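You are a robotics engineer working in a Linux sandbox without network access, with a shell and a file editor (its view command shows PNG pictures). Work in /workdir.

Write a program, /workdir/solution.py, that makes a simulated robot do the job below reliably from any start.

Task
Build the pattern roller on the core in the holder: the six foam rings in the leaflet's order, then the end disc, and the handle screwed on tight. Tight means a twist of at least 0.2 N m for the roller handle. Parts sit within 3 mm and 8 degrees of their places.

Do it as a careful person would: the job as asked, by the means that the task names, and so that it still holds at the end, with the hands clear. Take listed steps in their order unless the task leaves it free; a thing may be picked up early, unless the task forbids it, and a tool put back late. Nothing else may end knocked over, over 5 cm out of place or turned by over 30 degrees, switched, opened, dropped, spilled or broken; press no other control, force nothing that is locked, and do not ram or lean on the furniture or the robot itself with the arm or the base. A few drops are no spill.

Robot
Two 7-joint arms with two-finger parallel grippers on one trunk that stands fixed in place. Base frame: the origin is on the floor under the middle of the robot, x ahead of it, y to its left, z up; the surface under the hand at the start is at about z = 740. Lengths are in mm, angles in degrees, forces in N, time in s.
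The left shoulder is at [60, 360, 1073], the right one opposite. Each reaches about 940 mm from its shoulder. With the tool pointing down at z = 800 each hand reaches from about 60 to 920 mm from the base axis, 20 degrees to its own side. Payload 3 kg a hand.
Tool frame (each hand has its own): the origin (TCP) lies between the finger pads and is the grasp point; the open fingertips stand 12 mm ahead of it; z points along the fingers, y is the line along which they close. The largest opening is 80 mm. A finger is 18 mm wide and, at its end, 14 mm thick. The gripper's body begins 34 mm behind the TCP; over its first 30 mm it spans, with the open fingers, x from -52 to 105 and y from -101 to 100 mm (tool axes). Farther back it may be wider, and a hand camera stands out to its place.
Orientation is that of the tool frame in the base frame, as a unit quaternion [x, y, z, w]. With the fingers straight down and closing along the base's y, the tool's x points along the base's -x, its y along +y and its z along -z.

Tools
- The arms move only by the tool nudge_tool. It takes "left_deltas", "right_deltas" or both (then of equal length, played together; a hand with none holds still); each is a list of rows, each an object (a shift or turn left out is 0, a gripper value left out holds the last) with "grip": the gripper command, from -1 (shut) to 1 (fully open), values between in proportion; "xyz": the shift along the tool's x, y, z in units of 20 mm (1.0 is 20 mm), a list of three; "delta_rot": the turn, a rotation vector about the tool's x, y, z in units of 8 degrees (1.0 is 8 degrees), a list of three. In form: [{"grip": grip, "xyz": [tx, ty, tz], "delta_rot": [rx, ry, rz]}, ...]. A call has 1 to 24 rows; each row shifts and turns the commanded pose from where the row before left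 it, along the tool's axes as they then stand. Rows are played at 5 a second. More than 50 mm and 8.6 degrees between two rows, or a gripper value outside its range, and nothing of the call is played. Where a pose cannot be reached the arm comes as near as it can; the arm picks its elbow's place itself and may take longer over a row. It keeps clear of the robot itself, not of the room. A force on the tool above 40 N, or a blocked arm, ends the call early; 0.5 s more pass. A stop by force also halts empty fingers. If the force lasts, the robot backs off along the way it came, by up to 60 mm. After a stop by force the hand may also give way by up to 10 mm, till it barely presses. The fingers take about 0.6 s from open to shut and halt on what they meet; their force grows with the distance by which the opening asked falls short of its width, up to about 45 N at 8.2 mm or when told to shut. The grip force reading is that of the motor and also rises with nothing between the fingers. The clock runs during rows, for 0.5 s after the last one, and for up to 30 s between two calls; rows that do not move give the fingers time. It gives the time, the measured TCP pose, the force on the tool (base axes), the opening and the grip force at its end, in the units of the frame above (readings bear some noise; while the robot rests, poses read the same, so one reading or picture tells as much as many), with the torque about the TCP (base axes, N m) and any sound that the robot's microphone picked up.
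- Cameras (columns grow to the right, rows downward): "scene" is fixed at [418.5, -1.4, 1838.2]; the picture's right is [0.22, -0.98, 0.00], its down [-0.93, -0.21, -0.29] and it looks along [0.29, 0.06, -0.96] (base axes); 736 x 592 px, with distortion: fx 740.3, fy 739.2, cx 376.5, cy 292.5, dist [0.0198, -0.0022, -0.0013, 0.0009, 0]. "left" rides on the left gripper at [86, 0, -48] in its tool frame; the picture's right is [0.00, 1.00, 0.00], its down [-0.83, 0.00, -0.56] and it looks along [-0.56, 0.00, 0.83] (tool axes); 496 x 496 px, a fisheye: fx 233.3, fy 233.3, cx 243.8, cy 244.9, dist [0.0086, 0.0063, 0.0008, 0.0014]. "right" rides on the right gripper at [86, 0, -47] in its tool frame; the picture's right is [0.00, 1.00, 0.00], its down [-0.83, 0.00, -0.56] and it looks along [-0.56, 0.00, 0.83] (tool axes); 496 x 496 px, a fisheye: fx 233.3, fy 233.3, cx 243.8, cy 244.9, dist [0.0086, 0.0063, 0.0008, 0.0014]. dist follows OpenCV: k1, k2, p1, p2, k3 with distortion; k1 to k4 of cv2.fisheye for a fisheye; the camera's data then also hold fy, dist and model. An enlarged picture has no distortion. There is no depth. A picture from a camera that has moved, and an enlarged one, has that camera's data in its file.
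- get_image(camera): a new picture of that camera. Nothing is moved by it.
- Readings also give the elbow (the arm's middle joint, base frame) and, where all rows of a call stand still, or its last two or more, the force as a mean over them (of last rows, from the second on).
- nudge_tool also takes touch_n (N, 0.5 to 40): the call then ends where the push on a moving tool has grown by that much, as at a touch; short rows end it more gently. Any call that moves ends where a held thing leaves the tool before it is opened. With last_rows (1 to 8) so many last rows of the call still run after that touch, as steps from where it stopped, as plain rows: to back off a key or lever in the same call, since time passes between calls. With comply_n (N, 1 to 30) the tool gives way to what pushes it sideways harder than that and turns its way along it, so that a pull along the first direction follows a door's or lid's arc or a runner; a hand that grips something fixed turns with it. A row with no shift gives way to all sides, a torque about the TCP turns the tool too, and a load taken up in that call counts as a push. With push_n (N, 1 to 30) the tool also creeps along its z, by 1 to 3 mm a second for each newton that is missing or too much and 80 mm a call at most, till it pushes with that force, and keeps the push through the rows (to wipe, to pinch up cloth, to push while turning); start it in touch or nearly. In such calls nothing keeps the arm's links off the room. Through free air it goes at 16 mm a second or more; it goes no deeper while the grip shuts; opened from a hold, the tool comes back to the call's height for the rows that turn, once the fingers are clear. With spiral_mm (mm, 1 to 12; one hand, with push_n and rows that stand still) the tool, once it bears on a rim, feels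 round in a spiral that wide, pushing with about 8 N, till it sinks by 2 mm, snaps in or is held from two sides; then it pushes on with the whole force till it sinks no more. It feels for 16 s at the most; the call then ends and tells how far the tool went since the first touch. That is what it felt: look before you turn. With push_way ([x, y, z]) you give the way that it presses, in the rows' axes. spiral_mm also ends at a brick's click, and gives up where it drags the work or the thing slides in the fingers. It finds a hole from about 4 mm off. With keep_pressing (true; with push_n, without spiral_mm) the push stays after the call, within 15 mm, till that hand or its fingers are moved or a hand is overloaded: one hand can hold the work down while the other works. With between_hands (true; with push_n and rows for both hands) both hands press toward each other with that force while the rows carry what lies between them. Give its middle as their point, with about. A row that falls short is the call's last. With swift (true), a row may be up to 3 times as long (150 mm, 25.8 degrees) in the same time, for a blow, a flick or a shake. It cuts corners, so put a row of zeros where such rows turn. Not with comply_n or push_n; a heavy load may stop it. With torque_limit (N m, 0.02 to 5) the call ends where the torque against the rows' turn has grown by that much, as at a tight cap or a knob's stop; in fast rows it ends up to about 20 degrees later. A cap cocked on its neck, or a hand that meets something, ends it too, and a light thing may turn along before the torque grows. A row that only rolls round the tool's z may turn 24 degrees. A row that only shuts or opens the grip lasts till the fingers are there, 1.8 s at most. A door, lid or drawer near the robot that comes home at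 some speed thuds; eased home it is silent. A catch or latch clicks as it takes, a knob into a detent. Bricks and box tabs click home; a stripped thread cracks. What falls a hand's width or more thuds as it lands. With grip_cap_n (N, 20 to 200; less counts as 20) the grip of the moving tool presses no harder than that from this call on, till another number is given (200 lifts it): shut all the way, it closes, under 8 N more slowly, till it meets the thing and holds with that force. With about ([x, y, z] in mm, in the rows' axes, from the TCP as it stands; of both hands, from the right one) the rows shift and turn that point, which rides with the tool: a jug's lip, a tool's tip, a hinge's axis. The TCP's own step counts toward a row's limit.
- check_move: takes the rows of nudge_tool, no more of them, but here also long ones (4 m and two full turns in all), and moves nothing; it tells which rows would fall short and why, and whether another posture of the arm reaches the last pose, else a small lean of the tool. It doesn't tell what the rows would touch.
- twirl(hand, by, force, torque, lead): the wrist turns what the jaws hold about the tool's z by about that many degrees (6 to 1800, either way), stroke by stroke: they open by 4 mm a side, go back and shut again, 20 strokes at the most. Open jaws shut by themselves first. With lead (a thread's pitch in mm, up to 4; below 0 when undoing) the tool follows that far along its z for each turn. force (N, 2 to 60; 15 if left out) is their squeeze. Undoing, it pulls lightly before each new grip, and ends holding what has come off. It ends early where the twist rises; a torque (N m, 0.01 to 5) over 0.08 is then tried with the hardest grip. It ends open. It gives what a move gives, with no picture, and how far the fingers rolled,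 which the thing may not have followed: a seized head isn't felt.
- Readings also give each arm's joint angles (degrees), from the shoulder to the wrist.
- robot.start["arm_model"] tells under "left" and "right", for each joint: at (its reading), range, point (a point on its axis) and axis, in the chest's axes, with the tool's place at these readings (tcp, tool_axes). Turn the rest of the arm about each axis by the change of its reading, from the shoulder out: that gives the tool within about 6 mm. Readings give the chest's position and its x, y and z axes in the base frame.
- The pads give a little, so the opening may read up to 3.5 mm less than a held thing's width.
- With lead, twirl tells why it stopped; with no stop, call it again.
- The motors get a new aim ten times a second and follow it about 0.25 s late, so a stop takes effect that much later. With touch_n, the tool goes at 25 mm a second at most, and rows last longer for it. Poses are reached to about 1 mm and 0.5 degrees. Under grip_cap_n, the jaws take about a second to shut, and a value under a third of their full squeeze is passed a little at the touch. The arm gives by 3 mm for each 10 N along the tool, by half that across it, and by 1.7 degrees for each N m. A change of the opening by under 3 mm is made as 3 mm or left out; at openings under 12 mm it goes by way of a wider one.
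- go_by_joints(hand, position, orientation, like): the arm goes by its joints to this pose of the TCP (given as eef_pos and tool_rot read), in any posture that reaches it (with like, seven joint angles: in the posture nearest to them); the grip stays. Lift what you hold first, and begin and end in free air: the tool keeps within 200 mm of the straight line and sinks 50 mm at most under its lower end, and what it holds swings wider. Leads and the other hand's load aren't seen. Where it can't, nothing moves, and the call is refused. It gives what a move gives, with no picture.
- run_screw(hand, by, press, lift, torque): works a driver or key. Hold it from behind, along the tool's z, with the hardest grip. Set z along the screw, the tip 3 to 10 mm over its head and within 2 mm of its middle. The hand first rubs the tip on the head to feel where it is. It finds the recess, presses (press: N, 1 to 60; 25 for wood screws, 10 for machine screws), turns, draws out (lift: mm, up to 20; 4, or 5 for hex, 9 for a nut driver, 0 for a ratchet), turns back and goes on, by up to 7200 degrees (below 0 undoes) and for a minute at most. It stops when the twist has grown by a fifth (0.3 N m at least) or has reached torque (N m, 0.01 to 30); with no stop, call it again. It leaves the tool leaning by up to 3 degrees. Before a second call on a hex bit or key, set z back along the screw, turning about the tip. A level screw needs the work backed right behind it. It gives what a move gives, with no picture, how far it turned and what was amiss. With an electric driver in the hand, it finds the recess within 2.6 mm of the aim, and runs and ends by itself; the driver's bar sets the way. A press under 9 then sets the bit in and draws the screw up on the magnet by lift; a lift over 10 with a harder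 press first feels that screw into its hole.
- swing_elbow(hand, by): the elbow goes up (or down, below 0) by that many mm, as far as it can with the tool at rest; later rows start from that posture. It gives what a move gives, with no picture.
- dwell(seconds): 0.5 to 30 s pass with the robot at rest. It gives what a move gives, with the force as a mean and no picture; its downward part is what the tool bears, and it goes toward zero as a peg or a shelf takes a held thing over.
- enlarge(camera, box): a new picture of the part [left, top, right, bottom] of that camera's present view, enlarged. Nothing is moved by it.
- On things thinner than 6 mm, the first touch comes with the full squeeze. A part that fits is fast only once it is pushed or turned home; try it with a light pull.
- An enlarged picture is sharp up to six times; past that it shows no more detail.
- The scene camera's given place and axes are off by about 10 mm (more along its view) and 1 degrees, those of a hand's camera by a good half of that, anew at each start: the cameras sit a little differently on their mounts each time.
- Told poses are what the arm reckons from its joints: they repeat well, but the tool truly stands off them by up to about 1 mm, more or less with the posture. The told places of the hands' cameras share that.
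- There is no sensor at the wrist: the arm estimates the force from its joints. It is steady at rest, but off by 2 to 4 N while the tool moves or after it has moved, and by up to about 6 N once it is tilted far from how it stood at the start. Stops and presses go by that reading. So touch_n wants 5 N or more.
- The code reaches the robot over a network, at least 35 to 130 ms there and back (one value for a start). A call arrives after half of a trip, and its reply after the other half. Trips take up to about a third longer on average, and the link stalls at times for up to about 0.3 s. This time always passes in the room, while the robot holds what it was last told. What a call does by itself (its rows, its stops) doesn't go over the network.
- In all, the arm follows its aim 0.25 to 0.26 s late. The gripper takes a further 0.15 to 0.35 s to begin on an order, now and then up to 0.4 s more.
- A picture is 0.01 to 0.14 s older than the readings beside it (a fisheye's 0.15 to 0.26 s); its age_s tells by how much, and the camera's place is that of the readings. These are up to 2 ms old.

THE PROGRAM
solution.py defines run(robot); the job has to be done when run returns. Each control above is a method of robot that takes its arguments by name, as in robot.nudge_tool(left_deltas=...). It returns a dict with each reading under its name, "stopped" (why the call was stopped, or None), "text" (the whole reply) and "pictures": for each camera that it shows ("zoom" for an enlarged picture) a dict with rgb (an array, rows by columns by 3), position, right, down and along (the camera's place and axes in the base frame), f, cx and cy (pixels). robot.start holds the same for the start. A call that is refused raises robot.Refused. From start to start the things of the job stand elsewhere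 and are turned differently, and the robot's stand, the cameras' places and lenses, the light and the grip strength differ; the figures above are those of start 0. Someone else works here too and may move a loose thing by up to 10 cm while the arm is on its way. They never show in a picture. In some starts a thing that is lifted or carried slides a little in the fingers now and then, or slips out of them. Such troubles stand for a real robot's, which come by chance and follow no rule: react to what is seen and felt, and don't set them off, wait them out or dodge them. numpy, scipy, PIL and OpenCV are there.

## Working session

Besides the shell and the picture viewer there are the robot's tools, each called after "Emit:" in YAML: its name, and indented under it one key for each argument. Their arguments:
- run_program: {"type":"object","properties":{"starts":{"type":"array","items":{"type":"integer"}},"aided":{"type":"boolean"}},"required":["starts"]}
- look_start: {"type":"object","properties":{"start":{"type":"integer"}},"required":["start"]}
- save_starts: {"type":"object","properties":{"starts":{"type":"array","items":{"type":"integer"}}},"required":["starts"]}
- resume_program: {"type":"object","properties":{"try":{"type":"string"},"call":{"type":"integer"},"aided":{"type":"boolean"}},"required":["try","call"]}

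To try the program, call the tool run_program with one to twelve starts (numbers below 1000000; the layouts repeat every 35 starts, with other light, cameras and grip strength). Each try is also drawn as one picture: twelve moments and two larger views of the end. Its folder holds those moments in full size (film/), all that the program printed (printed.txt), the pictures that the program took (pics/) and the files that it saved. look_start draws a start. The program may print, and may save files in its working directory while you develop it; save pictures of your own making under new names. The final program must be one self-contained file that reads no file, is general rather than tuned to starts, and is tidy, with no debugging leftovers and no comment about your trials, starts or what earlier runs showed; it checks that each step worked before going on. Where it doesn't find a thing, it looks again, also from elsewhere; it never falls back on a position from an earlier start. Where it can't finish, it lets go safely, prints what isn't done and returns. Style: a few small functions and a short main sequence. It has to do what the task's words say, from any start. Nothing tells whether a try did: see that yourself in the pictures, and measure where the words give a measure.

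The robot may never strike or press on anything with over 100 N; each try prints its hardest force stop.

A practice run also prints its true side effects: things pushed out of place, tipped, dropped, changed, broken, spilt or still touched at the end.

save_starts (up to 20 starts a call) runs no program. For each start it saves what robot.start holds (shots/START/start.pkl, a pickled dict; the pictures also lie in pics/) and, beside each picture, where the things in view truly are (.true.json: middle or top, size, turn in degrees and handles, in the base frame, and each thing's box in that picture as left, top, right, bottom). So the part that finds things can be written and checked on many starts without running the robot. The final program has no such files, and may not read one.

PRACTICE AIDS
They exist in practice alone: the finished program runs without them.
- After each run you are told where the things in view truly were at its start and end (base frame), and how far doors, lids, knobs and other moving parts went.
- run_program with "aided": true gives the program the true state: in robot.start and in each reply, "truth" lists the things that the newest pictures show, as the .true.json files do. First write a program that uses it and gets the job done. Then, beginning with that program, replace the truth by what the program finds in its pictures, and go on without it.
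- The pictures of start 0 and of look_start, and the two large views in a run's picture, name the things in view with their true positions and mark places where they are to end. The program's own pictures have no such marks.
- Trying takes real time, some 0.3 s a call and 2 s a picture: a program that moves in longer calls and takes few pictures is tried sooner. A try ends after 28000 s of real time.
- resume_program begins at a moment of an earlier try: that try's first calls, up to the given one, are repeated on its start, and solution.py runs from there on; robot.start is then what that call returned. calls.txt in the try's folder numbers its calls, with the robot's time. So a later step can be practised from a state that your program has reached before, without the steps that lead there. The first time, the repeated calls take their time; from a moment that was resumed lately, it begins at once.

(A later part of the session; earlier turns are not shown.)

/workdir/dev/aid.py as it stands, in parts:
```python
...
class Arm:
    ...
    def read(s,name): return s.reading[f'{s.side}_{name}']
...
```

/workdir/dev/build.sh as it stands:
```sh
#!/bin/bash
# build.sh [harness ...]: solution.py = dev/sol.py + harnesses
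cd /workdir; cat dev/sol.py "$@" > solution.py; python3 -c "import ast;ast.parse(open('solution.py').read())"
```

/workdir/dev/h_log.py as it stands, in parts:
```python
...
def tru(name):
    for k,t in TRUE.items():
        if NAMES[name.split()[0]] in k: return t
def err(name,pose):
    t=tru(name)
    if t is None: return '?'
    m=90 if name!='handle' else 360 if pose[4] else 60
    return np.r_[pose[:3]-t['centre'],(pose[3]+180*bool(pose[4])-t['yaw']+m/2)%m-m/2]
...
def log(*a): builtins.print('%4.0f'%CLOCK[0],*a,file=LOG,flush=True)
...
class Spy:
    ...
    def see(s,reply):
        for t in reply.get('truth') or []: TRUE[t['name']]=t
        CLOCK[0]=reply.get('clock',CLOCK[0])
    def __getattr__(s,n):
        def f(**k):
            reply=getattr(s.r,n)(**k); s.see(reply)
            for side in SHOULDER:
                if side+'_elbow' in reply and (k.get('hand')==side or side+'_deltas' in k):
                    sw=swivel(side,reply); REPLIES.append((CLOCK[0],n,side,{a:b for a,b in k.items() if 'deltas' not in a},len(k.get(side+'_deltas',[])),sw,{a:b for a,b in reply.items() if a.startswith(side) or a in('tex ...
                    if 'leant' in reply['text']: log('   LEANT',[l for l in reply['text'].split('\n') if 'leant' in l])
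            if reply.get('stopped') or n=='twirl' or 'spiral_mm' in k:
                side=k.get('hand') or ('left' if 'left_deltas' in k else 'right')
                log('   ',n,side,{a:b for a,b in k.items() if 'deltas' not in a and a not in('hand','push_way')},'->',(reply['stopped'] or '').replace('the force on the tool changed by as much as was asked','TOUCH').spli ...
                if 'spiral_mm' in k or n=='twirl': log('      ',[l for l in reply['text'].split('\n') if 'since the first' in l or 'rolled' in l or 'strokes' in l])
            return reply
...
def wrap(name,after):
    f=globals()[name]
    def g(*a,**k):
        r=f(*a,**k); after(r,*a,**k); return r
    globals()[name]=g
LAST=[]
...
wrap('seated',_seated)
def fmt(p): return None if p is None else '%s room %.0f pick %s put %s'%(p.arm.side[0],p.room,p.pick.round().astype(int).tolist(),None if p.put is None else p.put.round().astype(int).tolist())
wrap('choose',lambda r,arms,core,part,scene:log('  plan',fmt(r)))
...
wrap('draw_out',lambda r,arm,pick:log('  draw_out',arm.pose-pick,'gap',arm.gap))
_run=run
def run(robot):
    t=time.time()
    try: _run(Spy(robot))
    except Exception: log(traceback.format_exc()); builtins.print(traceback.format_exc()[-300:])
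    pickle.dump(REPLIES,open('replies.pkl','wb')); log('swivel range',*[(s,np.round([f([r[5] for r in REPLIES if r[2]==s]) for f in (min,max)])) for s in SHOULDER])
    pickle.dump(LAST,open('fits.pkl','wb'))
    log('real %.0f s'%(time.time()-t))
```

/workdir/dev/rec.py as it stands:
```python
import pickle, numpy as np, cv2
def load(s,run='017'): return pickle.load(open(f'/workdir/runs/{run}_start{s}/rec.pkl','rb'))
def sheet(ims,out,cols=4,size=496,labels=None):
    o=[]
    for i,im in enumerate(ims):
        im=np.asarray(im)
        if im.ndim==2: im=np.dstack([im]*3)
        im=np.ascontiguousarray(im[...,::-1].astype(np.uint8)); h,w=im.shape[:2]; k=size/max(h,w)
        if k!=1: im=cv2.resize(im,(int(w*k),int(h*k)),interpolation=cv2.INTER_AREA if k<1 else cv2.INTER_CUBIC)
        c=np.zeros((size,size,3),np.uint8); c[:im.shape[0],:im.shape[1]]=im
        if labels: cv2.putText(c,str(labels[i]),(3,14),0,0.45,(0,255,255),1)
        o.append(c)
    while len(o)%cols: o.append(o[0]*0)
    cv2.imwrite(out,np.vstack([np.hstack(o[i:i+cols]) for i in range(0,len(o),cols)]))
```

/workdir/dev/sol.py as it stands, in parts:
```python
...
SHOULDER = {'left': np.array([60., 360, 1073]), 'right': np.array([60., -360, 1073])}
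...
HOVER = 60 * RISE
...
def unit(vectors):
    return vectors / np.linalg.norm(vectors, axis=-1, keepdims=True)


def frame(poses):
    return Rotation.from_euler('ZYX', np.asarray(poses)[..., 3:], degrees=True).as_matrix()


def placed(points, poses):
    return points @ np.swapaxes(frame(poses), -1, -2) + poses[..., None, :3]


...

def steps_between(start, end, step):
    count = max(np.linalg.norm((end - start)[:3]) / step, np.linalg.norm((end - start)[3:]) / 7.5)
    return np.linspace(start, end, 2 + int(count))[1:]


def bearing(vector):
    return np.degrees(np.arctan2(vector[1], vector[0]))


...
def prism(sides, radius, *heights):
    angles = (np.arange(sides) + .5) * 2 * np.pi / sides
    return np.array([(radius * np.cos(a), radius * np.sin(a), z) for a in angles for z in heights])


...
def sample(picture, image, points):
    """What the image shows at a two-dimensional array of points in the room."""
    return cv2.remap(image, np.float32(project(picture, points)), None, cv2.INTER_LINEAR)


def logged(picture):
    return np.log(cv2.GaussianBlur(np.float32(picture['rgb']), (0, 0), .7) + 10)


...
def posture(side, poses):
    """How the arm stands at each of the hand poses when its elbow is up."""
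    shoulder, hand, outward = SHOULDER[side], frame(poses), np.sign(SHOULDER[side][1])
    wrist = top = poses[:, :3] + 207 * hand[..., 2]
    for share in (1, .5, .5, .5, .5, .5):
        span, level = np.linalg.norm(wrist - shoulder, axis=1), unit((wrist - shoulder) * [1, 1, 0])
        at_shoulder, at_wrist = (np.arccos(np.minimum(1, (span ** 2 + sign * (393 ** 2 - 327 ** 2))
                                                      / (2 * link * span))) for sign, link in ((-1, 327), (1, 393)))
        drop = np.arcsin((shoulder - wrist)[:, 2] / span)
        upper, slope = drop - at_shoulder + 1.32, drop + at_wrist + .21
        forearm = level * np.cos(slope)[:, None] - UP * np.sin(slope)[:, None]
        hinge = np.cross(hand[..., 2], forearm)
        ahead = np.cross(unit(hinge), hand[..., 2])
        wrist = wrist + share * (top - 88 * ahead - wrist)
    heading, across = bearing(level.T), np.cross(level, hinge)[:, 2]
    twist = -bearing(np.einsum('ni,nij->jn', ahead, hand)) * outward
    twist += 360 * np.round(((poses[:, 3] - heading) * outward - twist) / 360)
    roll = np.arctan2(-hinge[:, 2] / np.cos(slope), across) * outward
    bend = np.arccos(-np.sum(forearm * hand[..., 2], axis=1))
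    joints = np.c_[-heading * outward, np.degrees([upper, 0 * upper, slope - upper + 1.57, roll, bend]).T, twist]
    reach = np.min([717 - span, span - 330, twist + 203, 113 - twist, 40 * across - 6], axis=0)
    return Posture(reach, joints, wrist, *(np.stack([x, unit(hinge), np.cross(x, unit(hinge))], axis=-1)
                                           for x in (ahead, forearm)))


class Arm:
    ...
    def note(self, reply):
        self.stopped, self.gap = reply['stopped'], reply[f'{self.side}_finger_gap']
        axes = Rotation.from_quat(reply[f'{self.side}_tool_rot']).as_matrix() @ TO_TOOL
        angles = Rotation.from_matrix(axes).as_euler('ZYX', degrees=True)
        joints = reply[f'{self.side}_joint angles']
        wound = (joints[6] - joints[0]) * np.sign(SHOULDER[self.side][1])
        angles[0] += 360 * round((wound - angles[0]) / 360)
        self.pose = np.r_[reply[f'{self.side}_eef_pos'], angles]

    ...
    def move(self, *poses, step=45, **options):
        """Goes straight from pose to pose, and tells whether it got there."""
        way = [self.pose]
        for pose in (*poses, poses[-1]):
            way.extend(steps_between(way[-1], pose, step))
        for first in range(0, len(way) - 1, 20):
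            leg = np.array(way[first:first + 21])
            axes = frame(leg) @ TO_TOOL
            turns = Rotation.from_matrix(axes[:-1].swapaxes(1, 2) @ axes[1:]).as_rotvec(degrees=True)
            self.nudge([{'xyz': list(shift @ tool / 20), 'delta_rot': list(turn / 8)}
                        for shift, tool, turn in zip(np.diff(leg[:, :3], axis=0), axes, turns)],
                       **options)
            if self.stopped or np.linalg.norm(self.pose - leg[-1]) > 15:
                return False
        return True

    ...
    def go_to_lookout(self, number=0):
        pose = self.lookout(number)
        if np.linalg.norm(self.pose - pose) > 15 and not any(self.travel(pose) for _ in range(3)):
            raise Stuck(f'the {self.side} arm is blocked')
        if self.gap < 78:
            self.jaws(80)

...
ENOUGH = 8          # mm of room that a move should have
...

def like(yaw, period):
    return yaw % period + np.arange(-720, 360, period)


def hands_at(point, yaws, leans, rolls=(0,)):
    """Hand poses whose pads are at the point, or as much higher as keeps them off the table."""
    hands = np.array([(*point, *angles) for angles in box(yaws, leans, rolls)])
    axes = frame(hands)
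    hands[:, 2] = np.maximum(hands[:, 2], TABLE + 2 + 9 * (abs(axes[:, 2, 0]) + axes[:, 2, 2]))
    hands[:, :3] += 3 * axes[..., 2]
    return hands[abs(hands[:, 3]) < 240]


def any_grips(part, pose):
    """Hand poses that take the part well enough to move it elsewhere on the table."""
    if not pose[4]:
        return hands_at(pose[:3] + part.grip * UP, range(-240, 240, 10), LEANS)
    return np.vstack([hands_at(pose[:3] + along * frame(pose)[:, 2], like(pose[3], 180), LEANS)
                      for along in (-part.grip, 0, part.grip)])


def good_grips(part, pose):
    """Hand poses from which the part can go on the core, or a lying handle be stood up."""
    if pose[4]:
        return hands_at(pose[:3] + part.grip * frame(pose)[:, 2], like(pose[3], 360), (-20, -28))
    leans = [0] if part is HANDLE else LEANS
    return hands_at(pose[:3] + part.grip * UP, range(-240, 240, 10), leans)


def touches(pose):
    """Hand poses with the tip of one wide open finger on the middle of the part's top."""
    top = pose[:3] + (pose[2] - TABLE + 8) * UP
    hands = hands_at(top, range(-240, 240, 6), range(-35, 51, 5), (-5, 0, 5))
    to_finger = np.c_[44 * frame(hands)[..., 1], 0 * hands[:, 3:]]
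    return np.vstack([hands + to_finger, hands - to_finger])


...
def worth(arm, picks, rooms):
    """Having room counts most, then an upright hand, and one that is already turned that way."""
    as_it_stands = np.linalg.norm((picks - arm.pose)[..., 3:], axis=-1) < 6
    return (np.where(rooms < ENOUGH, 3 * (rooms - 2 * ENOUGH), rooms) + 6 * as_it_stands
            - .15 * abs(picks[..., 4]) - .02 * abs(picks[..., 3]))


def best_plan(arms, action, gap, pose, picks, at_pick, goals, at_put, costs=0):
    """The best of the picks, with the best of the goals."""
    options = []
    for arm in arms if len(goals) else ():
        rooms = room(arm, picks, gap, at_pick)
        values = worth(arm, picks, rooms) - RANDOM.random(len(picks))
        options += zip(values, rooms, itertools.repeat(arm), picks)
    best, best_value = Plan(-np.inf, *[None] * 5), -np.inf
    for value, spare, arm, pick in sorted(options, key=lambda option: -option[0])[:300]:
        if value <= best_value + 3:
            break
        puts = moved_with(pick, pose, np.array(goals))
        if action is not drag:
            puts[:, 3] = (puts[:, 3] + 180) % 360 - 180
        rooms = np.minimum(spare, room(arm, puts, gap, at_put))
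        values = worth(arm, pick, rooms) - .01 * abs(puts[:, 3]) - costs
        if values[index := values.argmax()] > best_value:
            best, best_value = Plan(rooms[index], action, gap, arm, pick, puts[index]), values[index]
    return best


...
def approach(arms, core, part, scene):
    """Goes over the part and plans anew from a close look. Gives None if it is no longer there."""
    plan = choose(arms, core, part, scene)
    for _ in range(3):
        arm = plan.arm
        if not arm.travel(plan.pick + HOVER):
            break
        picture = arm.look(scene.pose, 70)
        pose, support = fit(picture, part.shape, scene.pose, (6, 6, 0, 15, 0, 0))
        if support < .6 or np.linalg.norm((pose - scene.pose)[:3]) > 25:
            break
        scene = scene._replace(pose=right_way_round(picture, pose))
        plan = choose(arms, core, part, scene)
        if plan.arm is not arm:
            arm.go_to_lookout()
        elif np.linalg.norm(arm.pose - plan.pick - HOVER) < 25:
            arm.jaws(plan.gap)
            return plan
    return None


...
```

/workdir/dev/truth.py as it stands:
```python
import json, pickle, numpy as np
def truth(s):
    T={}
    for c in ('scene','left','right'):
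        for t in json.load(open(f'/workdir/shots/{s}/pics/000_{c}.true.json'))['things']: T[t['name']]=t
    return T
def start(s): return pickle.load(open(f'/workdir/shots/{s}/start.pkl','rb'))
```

```bash
cd /workdir; python3 - <<'EOF'
s=open('dev/sol.py').read()
def rep(a,b):
    global s
    assert s.count(a)==1,(a,s.count(a)); s=s.replace(a,b)
rep('''def steps_between(start, end, step):
    count = max(np.linalg.norm((end - start)[:3]) / step, np.linalg.norm((end - start)[3:]) / 7.5)
    return np.linspace(start, end, 2 + int(count))[1:]
''','''def change(start, end):
    """What leads from one pose to the other, with each angle the short way round."""
    way = end - start
    return np.concatenate([way[..., :3], (way[..., 3:] + 180) % 360 - 180], axis=-1)


def apart(start, end):
    return np.linalg.norm(change(start, end), axis=-1)


def steps_between(start, end, step):
    way = change(start, end)
    count = max(np.linalg.norm(way[:3]) / step, np.linalg.norm(way[3:]) / 7.5)
    return np.linspace(start, start + way, 2 + int(count))[1:]
''')
rep('''    twist = -bearing(np.einsum('ni,nij->jn', ahead, hand)) * outward
    twist += 360 * np.round(((poses[:, 3] - heading) * outward - twist) / 360)
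''','''    twist = (225 - bearing(np.einsum('ni,nij->jn', ahead, hand)) * outward) % 360 - 225
''')
rep('''        joints = reply[f'{self.side}_joint angles']
        wound = (joints[6] - joints[0]) * np.sign(SHOULDER[self.side][1])
        angles[0] += 360 * round((wound - angles[0]) / 360)
''','')
rep("np.linalg.norm(self.pose - leg[-1]) > 15","apart(self.pose, leg[-1]) > 15")
rep("np.linalg.norm(self.pose - pose) > 15","apart(self.pose, pose) > 15")
rep("np.linalg.norm(arm.pose - plan.pick - HOVER) < 25","apart(arm.pose, plan.pick + HOVER) < 25")
rep("def like(yaw, period):\n    return yaw % period + np.arange(-720, 360, period)\n\n\n","")
rep("like(pose[3], 180)","[pose[3], pose[3] + 180]")
rep("like(pose[3], 360)","[pose[3]]")
s=s.replace("range(-240, 240, 10)","range(0, 360, 10)").replace("range(-240, 240, 6)","range(0, 360, 6)")
rep("    return hands[abs(hands[:, 3]) < 240]","    return hands")
rep('''        if action is not drag:
            puts[:, 3] = (puts[:, 3] + 180) % 360 - 180
''','')
rep('''    as_it_stands = np.linalg.norm((picks - arm.pose)[..., 3:], axis=-1) < 6
    return (np.where(rooms < ENOUGH, 3 * (rooms - 2 * ENOUGH), rooms) + 6 * as_it_stands
            - .15 * abs(picks[..., 4]) - .02 * abs(picks[..., 3]))
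''','''    as_it_stands = np.linalg.norm(change(arm.pose, picks)[..., 3:], axis=-1) < 6
    return (np.where(rooms < ENOUGH, 8 * (rooms - ENOUGH) - 25, rooms) + 6 * as_it_stands
            - .15 * abs(picks[..., 4]) - .02 * abs(change(0, picks)[..., 3]))
''')
rep("- .01 * abs(puts[:, 3]) - costs","- .01 * abs(change(0, puts)[:, 3]) - costs")
open('dev/sol.py','w').write(s)
EOF
python3 dev/t_plan.py 8 11 12 17 19 22 23 25 32 34 2>&1 | cut -c1-330
```

```text
8 | yellow ring | core | [710.  50.] | at | [827.  78. 101.] | l 15 342 -25 > 342 -25 drag [ 8. 29.] | l 16 354 -20 > 354 -20 drag [21. 21.] | l 8 190 30 > 89 30 put_ | 3s
8 | handle | core | [710.  50.] | at | [791. 170. 133.] | l 20 313 0 > 390 0 move | l 22 -150 -20 > 0 70 move | l 21 0 0 > 0 0 put_ | 0s
11 | orange ring | core | [710. -50.] | at | [814. -17. -63.] | l 13 198 10 > 198 10 drag [-21.  21.] | l 9 190 10 > 433 10 put_ | 2s
12 | green ring | core | [710. 100.] | at | [796.  81. -92.] | r 13 0 -15 > 0 -15 drag [-23. -87.] | r 22 340 -10 > 702 -10 put_ | 2s
12 | handle | core | [710. 100.] | at | [ 680.  182. -180.] | r 8 -180 40 > 120 40 move | l 22 120 -20 > 0 70 move | l 18 0 0 > 0 0 put_ | 0s
17 | handle | core | [690.  50.] | at | [ 719. -346. -123.] | r 21 57 0 > 300 0 move | r 22 120 -20 > 330 70 move | r 22 0 0 > 30 0 put_ | 0s
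19 | handle | core | [660.   0.] | at | [535. 247. -36.] | l 22 -36 10 > 240 10 move | r 21 -120 -28 > 30 62 move | l 18 0 0 > -30 0 put_ | 0s
22 | end disc | core | [660. 200.] | at | [ 893.  142. -107.] | l 8 228 50 > 228 50 drag [-64. -64.] | l 21 30 -20 > 407 -20 put_ | 1s
23 | purple ring | core | [660. -50.] | at | [731. -99. 158.] | r 9 140 -20 > -18 -20 put_ | 0s
23 | handle | core | [660. -50.] | at | [ 817.  -69. -142.] | r 22 294 20 > 294 20 drag [ -8. -29.] | r 21 354 5 > 354 5 drag [-87. -23.] | r 22 0 0 > 0 0 drag [ 23. -87.] | r 22 38 0 > 330 0 move | r 22 150 -20 > 30 70 move | l 18 0 0 > -30 0 put_ | 6s
25 | purple ring | core | [710. 150.] | at | [895. 145. -30.] | l -7 84 25 > 84 25 drag [-29.   8.] | l 0 72 15 > 72 15 drag [-42.  42.] | l 2 12 -20 > 12 -20 drag [-29.   8.] | l 13 6 -15 > 6 -15 drag [-64.  64.] | l 21 40 0 > 340 0 put_ | 7s
32 | purple ring | core | [710. 100.] | at | [ 799.   29. -136.] | r 8 270 48 > 496 48 put_ | 0s
32 | handle | core | [710. 100.] | at | [552. 106. 154.] | l 8 154 -20 > 0 70 move | l 21 0 0 > 0 0 put_ | 0s
34 | handle | core | [660.  50.] | at | [430. 243.   3.] | l 22 3 20 > 240 20 move | r 22 -120 -20 > 0 70 move | l 21 0 0 > 0 0 put_ | 0s
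28.70228600502014
```

```bash
cd /workdir; python3 - <<'EOF'
s=open('dev/h_log.py').read()
a=s.index("def fmt(p)"); b=s.index("_run=run")
s=s[:a]+'''def fmt(p): return None if p is None else '%s %s room %.0f pick %s put %s'%(p.arm.side[0],p.action.__name__,p.room,change(0,p.pick).round().astype(int).tolist(),change(0,p.put).round().astype(int).tolist())
wrap('choose',lambda r,arms,core,part,scene:log('  plan',fmt(r)))
def _app(r,arms,core,part,scene):
    (pose,sup),pic=LAST[-1][:2]
    log('  approach',part.name,'ok' if r else 'FAILED','sup %.2f'%sup,'err',err(part.name,pose))
wrap('approach',_app)
def _rw(r,picture,pose):
    if pose[4]:
        toward=unit(picture['position']-pose[:3])@frame(pose)[:,2]
        circles=np.array([prism(12,radius,35*np.sign(toward)) for radius in (1.5,8)])
        m,a=np.median(sample(picture,logged(picture),placed(circles,pose)).mean(-1),1)
        log('  identify end: toward %.2f contrast %.2f dist %.0f'%(toward,a-m,np.linalg.norm(picture['position']-pose[:3])),'before',err('handle',pose)[3].round() if tru('handle') else '?','after',err('handle',r)[3].round() if tru('handle') else '?')
wrap('right_way_round',_rw)
wrap('thread_on',lambda r,arm,part,put:log('  thread_on',r,change(put,arm.pose),'gap',arm.gap))
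wrap('take',lambda r,part,plan:r or log('  take FAILED',change(plan.pick,plan.arm.pose),'gap',plan.arm.gap))
wrap('set_down',lambda r,arm,part,*poses:log('  set_down',change(poses[0],arm.pose),'gap',arm.gap))
_drag=drag
def drag(part,plan):
    _drag(part,plan); log('  dragged',change(plan.put,plan.arm.pose))
wrap('screw_tight',lambda r,arms,core:log('TIGHT'))
wrap('install',lambda r,arms,core,part:log('DONE',part.name,'true',tru(part.name) and tru(part.name)['centre']))
'''+s[b:]
s=s.replace("            reply=getattr(s.r,n)(**k); s.see(reply)\n","""            try: reply=getattr(s.r,n)(**k)
            except s.Refused as e: log('   REFUSED',n,k,e); raise
            s.see(reply)
            if 'sound' in reply['text']: log('   SOUND',[l for l in reply['text'].split('\\n') if 'sound' in l])
""")
s=s.replace("pickle.dump(LAST,open('fits.pkl','wb'))","pickle.dump([l for l in LAST if l[5] not in('identify',)],open('fits.pkl','wb'))")
open('dev/h_log.py','w').write(s)
EOF
cat > dev/brief.sh <<'EOF'
#!/bin/bash
# brief.sh run...: the unusual lines of a log
for r in "$@"; do echo "== $r"; grep -v "seated .* True\|identify\|thread_on True\|approach .* ok\|plan . put_on_core room \(1[0-9]\|2[0-9]\)\|DONE\|^ *[0-9]* *\[\]$\|real\|swivel" /workdir/runs/$r/log.txt | uniq -s 6 | cut -c1-180; done
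EOF
dev/build.sh dev/h_log.py; df -h /workdir | tail -1; du -sh runs/024_start12 runs
```

```text
/dev/vda        252G  2.6G   79G   4% /
105M	runs/024_start12
941M	runs
```

Emit:
run_program:
  starts: [25,23,1,13]
  aided: true

```text
start 25: the program ran to its end; ended at 290 s after 182 calls; force stops 0; side effects: none; picture: runs/029_start25/film.png
truly, at the start (base frame, mm): dotted foam ring middle [673.0, -96.0, 749.0], turned 163.0 degrees; barred foam ring middle [725.0, 548.0, 749.0], turned -26.0 degrees; starred foam ring middle [545.0, 102.0, 749.0], turned 6.0 degrees; chequered foam ring middle [623.0, 482.0, 749.0], turned 108.0 degrees; speckled foam ring middle [732.0, 328.0, 749.0], turned -173.0 degrees; diamond foam ring middle [895.0, 145.0, 749.0], turned -30.0 degrees; end disc middle [602.0, 194.0, 745.0], turned -30.0 degrees; roller handle middle [509.0, 360.0, 753.0], turned 54.0 degrees; roller core middle [710.0, 150.0, 852.0], turned -90.0 degrees
truly, at the end (base frame, mm): dotted foam ring middle [711.0, 150.0, 837.0], turned 180.0 degrees; barred foam ring middle [711.0, 150.0, 855.0], turned 0.0 degrees; starred foam ring middle [711.0, 150.0, 873.0], turned 0.0 degrees; chequered foam ring middle [711.0, 150.0, 891.0], turned 90.0 degrees; speckled foam ring middle [711.0, 150.0, 909.0], turned 180.0 degrees; diamond foam ring middle [895.0, 145.0, 749.0], turned -30.0 degrees; end disc middle [602.0, 194.0, 745.0], turned -30.0 degrees; roller handle middle [509.0, 360.0, 753.0], turned 54.0 degrees
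Stopped because the purple ring cannot be reached. Not done: putting on the purple ring, putting on the end disc, putting on the handle, screwing the handle tight.

start 23: the program ran to its end; ended at 1063 s after 443 calls; force stops 0; side effects: none; picture: runs/029_start23/film.png
truly, at the start (base frame, mm): dotted foam ring middle [615.0, -285.0, 749.0], turned 90.0 degrees; barred foam ring middle [508.0, 118.0, 749.0], turned 38.0 degrees; starred foam ring middle [679.0, -196.0, 749.0], turned -121.0 degrees; chequered foam ring middle [584.0, 261.0, 749.0], turned 6.0 degrees; speckled foam ring middle [581.0, -101.0, 749.0], turned -33.0 degrees; diamond foam ring middle [731.0, -99.0, 749.0], turned 158.0 degrees; end disc middle [599.0, 43.0, 745.0], turned 63.0 degrees; roller handle middle [817.0, -69.0, 753.0], turned 38.0 degrees; roller core middle [660.0, -50.0, 852.0], turned -90.0 degrees
truly, at the end (base frame, mm): dotted foam ring middle [660.0, -50.0, 837.0], turned 91.0 degrees; barred foam ring middle [660.0, -50.0, 855.0], turned 2.0 degrees; starred foam ring middle [660.0, -50.0, 873.0], turned -179.0 degrees; chequered foam ring middle [660.0, -50.0, 891.0], turned 1.0 degrees; speckled foam ring middle [660.0, -50.0, 909.0], turned -89.0 degrees; diamond foam ring middle [660.0, -50.0, 927.0], turned 1.0 degrees; end disc middle [660.0, -50.0, 941.0], turned 90.0 degrees; roller handle middle [660.0, -50.0, 981.0], turned 40.0 degrees

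start 1: the program ran to its end; ended at 745 s after 347 calls; force stops 0; side effects: none; picture: runs/029_start1/film.png
truly, at the start (base frame, mm): dotted foam ring middle [663.0, -240.0, 749.0], turned -162.0 degrees; barred foam ring middle [574.0, 182.0, 749.0], turned 122.0 degrees; starred foam ring middle [625.0, 18.0, 749.0], turned 79.0 degrees; chequered foam ring middle [797.0, 31.0, 749.0], turned -48.0 degrees; speckled foam ring middle [748.0, 474.0, 749.0], turned 23.0 degrees; diamond foam ring middle [605.0, -152.0, 749.0], turned 151.0 degrees; end disc middle [736.0, 150.0, 745.0], turned -134.0 degrees; roller handle middle [676.0, 386.0, 753.0], turned 79.0 degrees; roller core middle [660.0, 100.0, 852.0], turned -90.0 degrees
truly, at the end (base frame, mm): dotted foam ring middle [660.0, 100.0, 837.0], turned 177.0 degrees; barred foam ring middle [660.0, 100.0, 855.0], turned 87.0 degrees; starred foam ring middle [660.0, 100.0, 873.0], turned -3.0 degrees; chequered foam ring middle [660.0, 100.0, 891.0], turned -93.0 degrees; speckled foam ring middle [660.0, 100.0, 909.0], turned -3.0 degrees; diamond foam ring middle [660.0, 100.0, 927.0], turned 177.0 degrees; end disc middle [660.0, 100.0, 941.0], turned -93.0 degrees; roller handle middle [660.0, 100.0, 981.0], turned 61.0 degrees

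start 13: the program ran to its end; ended at 655 s after 313 calls; force stops 0; side effects: none; picture: runs/029_start13/film.png
truly, at the start (base frame, mm): dotted foam ring middle [625.0, -82.0, 749.0], turned 157.0 degrees; barred foam ring middle [676.0, 406.0, 749.0], turned -12.0 degrees; starred foam ring middle [786.0, 41.0, 749.0], turned 8.0 degrees; chequered foam ring middle [565.0, 55.0, 749.0], turned -2.0 degrees; speckled foam ring middle [530.0, 248.0, 749.0], turned -91.0 degrees; diamond foam ring middle [497.0, -169.0, 749.0], turned -11.0 degrees; end disc middle [678.0, 190.0, 745.0], turned -48.0 degrees; roller handle middle [693.0, 302.0, 753.0], turned 117.0 degrees; roller core middle [660.0, 50.0, 852.0], turned -90.0 degrees; pattern roller leaflet middle [914.0, 383.0, 873.0], turned -86.0 degrees
truly, at the end (base frame, mm): dotted foam ring middle [660.0, 50.0, 837.0], turned -180.0 degrees; barred foam ring middle [660.0, 49.0, 855.0], turned 0.0 degrees; starred foam ring middle [660.0, 49.0, 873.0], turned 0.0 degrees; chequered foam ring middle [660.0, 50.0, 891.0], turned 0.0 degrees; speckled foam ring middle [660.0, 50.0, 909.0], turned -90.0 degrees; diamond foam ring middle [660.0, 50.0, 927.0], turned 0.0 degrees; end disc middle [660.0, 50.0, 941.0], turned -90.0 degrees; roller handle middle [660.0, 50.0, 981.0], turned 65.0 degrees
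```

```bash
cd /workdir; dev/brief.sh 029_start25 029_start23 029_start1 029_start13; grep -h "identify end" runs/029*/log.txt
```

```text
== 029_start25
  54 core [708.6 149.7 740.   -0.3   0.    0. ] err [-1.4 -0.3 -0.3] supports [1.0, 0.99, 0.78, 0.78, 0.78, 0.93, 0.82, 0.85, 0.78, 0.9, 0.72, 0.88, 0.8] cam [array([-6.3,  0.5, -1
== 029_start23
  55 core [658.8 -50.5 740.   -0.2   0.    0. ] err [-1.2 -0.5 -0.2] supports [1.0, 1.0, 0.75, 0.75, 0.75, 0.82, 0.75, 0.85, 0.8, 0.8, 0.75, 0.85, 0.78] cam [array([-1. ,  0.9,  2.
 189     nudge_tool right {'touch_n': 15} -> TOUCH [659.5 -50.7 951. ] F [ 0.6 -0.4 -0.1]
 208     nudge_tool right {'push_n': 10, 'spiral_mm': 5} ->  [664.6 -52.6 922.6] F [-9.1  7.1  6.1]
 208        ['the right tool went since the first touch: [5.4, -2.0, 0.2]']
 412   plan r drag room 22 pick [776, -91, 777, -60, 20, 0] put [799, -178, 777, -60, 20, 0]
 434   plan r drag room 22 pick [777, -89, 777, -66, 20, 0] put [800, -176, 777, -66, 20, 0]
 440     nudge_tool right {'touch_n': 8} -> TOUCH [779.  -88.5 780.4] F [ 1.8 -1.  -0.4]
 445   dragged [-0.9 -0.   0.5  0.2 -0.1 -0.1]
 453   plan r drag room 22 pick [773, -95, 777, -54, 20, 0] put [750, -182, 777, -54, 20, 0]
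 473   plan r drag room 22 pick [776, -95, 773, -54, 20, 5] put [799, -182, 773, -54, 20, 5]
 480     nudge_tool right {'touch_n': 8} -> TOUCH [777.5 -95.4 776.7] F [-0.7  0.   1.4]
 484   dragged [-0.7  0.5  0.4  0.   0.  -0.2]
 492   plan r drag room 22 pick [767, -89, 777, -60, 20, 0] put [790, -176, 777, -60, 20, 0]
 512   plan r drag room 22 pick [773, -94, 777, -54, 20, 0] put [750, -181, 777, -54, 20, 0]
 519     nudge_tool right {'touch_n': 8} -> TOUCH [774.6 -94.1 779.9] F [ 0.1 -0.2  1.2]
 524   dragged [-1.5  0.2  0.6 -0.1 -0.1 -0.2]
 532   plan r drag room 22 pick [756, -87, 780, -66, 20, -5] put [733, -174, 780, -66, 20, -5]
 552   plan r drag room 22 pick [760, -89, 780, -66, 25, -5] put [737, -176, 780, -66, 25, -5]
 559     nudge_tool right {'touch_n': 8} -> TOUCH [761.4 -88.5 784.2] F [ 0.8 -1.8  0.6]
 563   dragged [-0.7 -0.6  1.4 -0.1 -0.  -0.6]
 572   plan r drag room 22 pick [751, -89, 780, 126, -20, 5] put [728, -175, 780, 126, -20, 5]
 592   plan r drag room 22 pick [749, -86, 780, 120, -20, 5] put [726, -173, 780, 120, -20, 5]
 598     nudge_tool right {'touch_n': 8} -> TOUCH [750. -87. 785.] F [-0.3 -1.1  0.3]
 603   dragged [-0.6  0.4  2.9 -0.1 -0.  -0.2]
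 610   plan r drag room 22 pick [749, -184, 773, -6, 0, 5] put [726, -271, 773, -6, 0, 5]
 630   plan r drag room 22 pick [758, -182, 773, 0, 0, 5] put [734, -269, 773, 0, 0, 5]
 637     nudge_tool right {'touch_n': 8} -> TOUCH [ 758.7 -183.   774.3] F [-1.7  0.1  0.6]
 641   dragged [-0.2  0.6  0.9 -0.  -0.3  0.2]
 648   plan r move_over room 13 pick [748, -213, 756, -145, -20, 0] put [433, -8, 798, 30, 70, 0]
 668   plan r move_over room 13 pick [752, -213, 756, -145, -20, 0] put [433, -8, 798, 30, 70, 0]
 696   set_down [-1.8  0.  -0.6 -0.1  0.6  0.3] gap 28.8
 757     nudge_tool left {'push_n': 10, 'spiral_mm': 5} ->  [ 657.1  -55.8 1016.5] F [1.4 1.4 9.4]
 757        ['the left tool went since the first touch: [-2.0, -5.1, -0.3]']
 775     nudge_tool left {'push_n': 10, 'spiral_mm': 5} ->  [ 655.4  -56.  1016.4] F [2.3 3.  8.8]
 775        ['the left tool went since the first touch: [-3.0, -4.4, 0.2]']
 793     nudge_tool left {'push_n': 10, 'spiral_mm': 5} ->  [ 663.7  -53.7 1016.2] F [-1.8  3.6 10. ]
 793        ['the left tool went since the first touch: [5.2, -2.0, 0.3]']
 812     nudge_tool left {'push_n': 10, 'spiral_mm': 5} ->  [ 663.7  -53.4 1016.3] F [0.  2.5 9.6]
 812        ['the left tool went since the first touch: [4.6, -1.8, 0.3]']
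 830     nudge_tool left {'push_n': 10, 'spiral_mm': 5} ->  [ 656.9  -57.1 1016.1] F [4.3 2.4 8.5]
 830        ['the left tool went since the first touch: [-2.8, -5.0, 0.2]']
 830   thread_on False [-1.9 -6.6  5.1 -7.8 -0.4  0. ] gap 25.5
 848     nudge_tool left {'touch_n': 8} -> TOUCH [429.6 -11.1 800.5] F [-1.3  2.   1.7]
 848   set_down [-0.4 -0.6  0.5 -0.2  0.   0. ] gap 25.5
 900     nudge_tool left {'push_n': 10, 'spiral_mm': 5} -> it sank and bears again, or is held from two sides [ 664.   -54.1 1011.3] F [-0.8 -0.9  3.6]
 900        ['the left tool went since the first touch: [4.5, -3.9, -5.7]']
 984     twirl right {'by': 1800, 'force': 20, 'torque': 0.4, 'lead': 1.25} ->  [ 658.9  -50.6 1005.5] F [ 1.2 -0.6 -1.9]
 984        ['fingers rolled: 980.0', 'strokes: 6']
1044     twirl right {'by': 1800, 'force': 20, 'torque': 0.4, 'lead': 1.25} -> the twist at the wrist rose to the torque asked for [ 658.8  -50.2 1004.7] F [ 0.8  1.6 -1.2]
1044        ['fingers rolled: 544.0', 'strokes: 6']
1057     twirl right {'by': 1800, 'force': 20, 'torque': 0.4, 'lead': 1.25} -> the twist at the wrist rose to the torque asked for [ 659.   -50.4 1004.9] F [-0.1  1.2 -1.8]
1057        ['fingers rolled: 8.0', 'strokes: 2']
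1057 TIGHT
== 029_start1
  54 core [660.3  99.  740.   -1.2   0.    0. ] err [ 0.3 -1.  -1.2] supports [0.97, 1.0, 0.7, 0.7, 0.7, 0.78, 0.65, 0.82, 0.65, 0.8, 0.3, 0.78, 0.45] cam [array([-6.3, -8.8, 13.8]
  82     nudge_tool right {} -> the held thing left the tool [ 663.  -240.6 1079.5] F [ 1.4 -0.2 -0.9]
  82   set_down [ -0.8  -0.9 325.5   0.    0.2  -0. ] gap 0.0
 222     nudge_tool right {'touch_n': 15} -> TOUCH [660.5 100.  952. ] F [ 0.6 -0.4  1.2]
 240     nudge_tool right {'push_n': 10, 'spiral_mm': 5} ->  [661.9 102.7 922.8] F [-1.2 -1.7  7.1]
 240        ['the right tool went since the first touch: [1.9, 3.0, 0.1]']
 335     nudge_tool left {'touch_n': 15} -> TOUCH [661.   99.6 952.6] F [-0.5 -1.9  3.3]
 352     nudge_tool left {'push_n': 10, 'spiral_mm': 5} ->  [658.1  94.6 952.9] F [2.2 5.  7.4]
 352        ['the left tool went since the first touch: [-2.5, -4.6, 0.4]']
 372     nudge_tool left {'push_n': 10, 'spiral_mm': 5} ->  [665.3 100.9 922.4] F [-6.8 -1.8  7.7]
 372        ['the left tool went since the first touch: [7.1, 4.2, -0.1]']
 460     nudge_tool left {} -> the held thing left the tool [ 722.2  154.8 1037.8] F [ 0.   0.5 -1.7]
 460   set_down [-13.8   5.3 281.    0.3   0.3  -0.3] gap 0.0
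 514   plan l move_over room 22 pick [685, 407, 756, -102, -20, 0] put [433, -10, 798, 0, 70, 0]
 534   plan l move_over room 22 pick [681, 408, 756, -102, -20, 0] put [433, -10, 798, 0, 70, 0]
 561     nudge_tool left {'touch_n': 8} -> TOUCH [434.2 -10.7 797.7] F [0.6 0.4 1.5]
 561   set_down [ 0.8 -0.7 -0.3 -0.7 -0.1 -0.7] gap 28.9
 686     twirl left {'by': 1800, 'force': 20, 'torque': 0.4, 'lead': 1.25} ->  [ 659.5  100.8 1004.7] F [-1.5  0.7 -0.4]
 686        ['fingers rolled: 1140.0', 'strokes: 7']
 722     twirl left {'by': 1800, 'force': 20, 'torque': 0.4, 'lead': 1.25} -> the twist at the wrist rose to the torque asked for [ 659.6  100.6 1004.4] F [-0.6 -0.2 -0.5]
 722        ['fingers rolled: 318.0', 'strokes: 4']
 737     twirl left {'by': 1800, 'force': 20, 'torque': 0.4, 'lead': 1.25} -> the twist at the wrist rose to the torque asked for [ 659.2  100.4 1004.5] F [ 0.6 -0.2  0.6]
 737        ['fingers rolled: 44.0', 'strokes: 2']
 737 TIGHT
== 029_start13
  52 core [659.2  48.4 740.   -0.3   0.    0. ] err [-0.8 -1.6 -0.3] supports [1.0, 1.0, 0.75, 0.75, 0.75, 0.85, 0.72, 0.88, 0.65, 0.8, 0.68, 0.85, 0.8] cam [array([ 6.1,  2.7, -4.
  71   approach red ring FAILED sup 0.17 err [ 48.8  20.5   0.  -44.8]
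 115     nudge_tool left {'touch_n': 15} -> TOUCH [660.   48.5 952.8] F [-0.5  0.6  1. ]
 132     nudge_tool left {'push_n': 10, 'spiral_mm': 5} -> it sank and bears again, or is held from two sides [657.7  49.3 922.7] F [-1.   0.7  1.9]
 132        ['the left tool went since the first touch: [-2.2, 1.5, -30.0]']
 184   plan r put_on_core room 9 pick [783, 33, 757, -90, 48, 0] put [659, 46, 933, -98, 48, 0]
 204   plan r put_on_core room 8 pick [786, 38, 757, -90, 48, 0] put [659, 46, 933, -98, 48, 0]
 415   plan l move_over room 13 pick [681, 321, 756, -63, -20, 0] put [433, -66, 798, 0, 70, 0]
 434   plan l move_over room 14 pick [683, 320, 756, -63, -20, 0] put [433, -66, 798, 0, 70, 0]
 460   set_down [ 1.2  0.1 -1.4  0.1 -0.1 -0.1] gap 28.8
 515     nudge_tool left {'push_n': 10, 'spiral_mm': 5} -> it sank and bears again, or is held from two sides [ 661.8   54.7 1010.6] F [-0.4  0.2  0.8]
 515        ['the left tool went since the first touch: [2.2, 6.5, -5.7]']
 600     twirl left {'by': 1800, 'force': 20, 'torque': 0.4, 'lead': 1.25} ->  [ 659.3   48.9 1004.8] F [-0.9  0.1  0.2]
 600        ['fingers rolled: 1130.0', 'strokes: 7']
 636     twirl left {'by': 1800, 'force': 20, 'torque': 0.4, 'lead': 1.25} -> the twist at the wrist rose to the torque asked for [ 658.9   48.7 1004.7] F [-1.1  0.6 -0.9]
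 636        ['fingers rolled: 322.0', 'strokes: 4']
 649     twirl left {'by': 1800, 'force': 20, 'torque': 0.4, 'lead': 1.25} -> the twist at the wrist rose to the torque asked for [ 659.2   49.  1004.9] F [-1.8  1.   0.2]
 649        ['fingers rolled: 8.0', 'strokes: 2']
 649 TIGHT
 430   identify end disc l [736.6 148.5 -45.2   0. ] sup 1.00 err [ 0.6 -1.5  0.  -1.2]
 430   identify end disc r [735.4 148.4  47.4   0. ] sup 0.92 err [-0.6 -1.6  0.   1.4]
 469   identify end disc l [727.5 152.6 -36.8   0. ] sup 0.98 err [ 0.5 -1.4  0.  -1.8]
 514   identify end: toward 0.03 contrast 0.04 dist 511 before -1.0 after -1.0
 514   identify end: toward -0.89 contrast 1.28 dist 980 before -0.0 after -0.0
 534   identify end: toward 0.85 contrast -0.07 dist 129 before -1.0 after -1.0
 370   identify end disc l [676.3 189.5 -47.9   0. ] sup 1.00 err [-1.7 -0.5  0.   0.1]
 370   identify end disc r [676.8 185.6 -48.9   0. ] sup 0.93 err [-1.2 -4.4  0.  -0.9]
 415   identify end: toward 0.52 contrast -0.05 dist 557 before 0.0 after 0.0
 415   identify end: toward -0.59 contrast 1.04 dist 923 before -1.0 after -1.0
 434   identify end: toward 0.84 contrast -0.06 dist 151 before 0.0 after 0.0
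 365   identify end disc l [597.1  43.9 -26.6   0. ] sup 0.99 err [-1.9  0.9  0.   0.4]
 365   identify end disc r [596.9  43.7 -27.9   0. ] sup 0.99 err [-2.1  0.7  0.  -0.9]
 412   identify end: toward 0.01 contrast -0.06 dist 803 before -179.0 after -179.0
 412   identify end: toward -0.81 contrast 0.85 dist 717 before 0.0 after 0.0
 434   identify end: toward 0.21 contrast 0.02 dist 171 before -180.0 after -180.0
 453   identify end: toward 0.01 contrast -0.06 dist 800 before 177.0 after 177.0
 453   identify end: toward 0.81 contrast 0.87 dist 714 before 176.0 after -4.0
 473   identify end: toward 0.25 contrast 0.12 dist 172 before 176.0 after 176.0
 492   identify end: toward 0.01 contrast -0.05 dist 796 before -180.0 after -180.0
 492   identify end: toward 0.81 contrast 0.88 dist 713 before 180.0 after -0.0
 512   identify end: toward 0.22 contrast 0.04 dist 171 before 180.0 after 180.0
 532   identify end: toward 0.02 contrast -0.03 dist 792 before -180.0 after -180.0
 532   identify end: toward 0.80 contrast 0.88 dist 706 before 180.0 after -0.0
 552   identify end: toward 0.15 contrast -0.01 dist 173 before 180.0 after 180.0
 572   identify end: toward 0.02 contrast -0.04 dist 783 before 180.0 after 180.0
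 572   identify end: toward 0.80 contrast 0.79 dist 704 before 179.0 after -1.0
 592   identify end: toward 0.29 contrast 0.14 dist 142 before 179.0 after 179.0
 610   identify end: toward -0.06 contrast -0.03 dist 821 before -165.0 after -165.0
 610   identify end: toward 0.76 contrast 0.78 dist 646 before -167.0 after 13.0
 630   identify end: toward -0.64 contrast 0.52 dist 158 before 13.0 after 13.0
 648   identify end: toward 0.71 contrast 0.72 dist 593 before 180.0 after -0.0
 668   identify end: toward 0.85 contrast -0.06 dist 133 before -0.0 after -0.0
```

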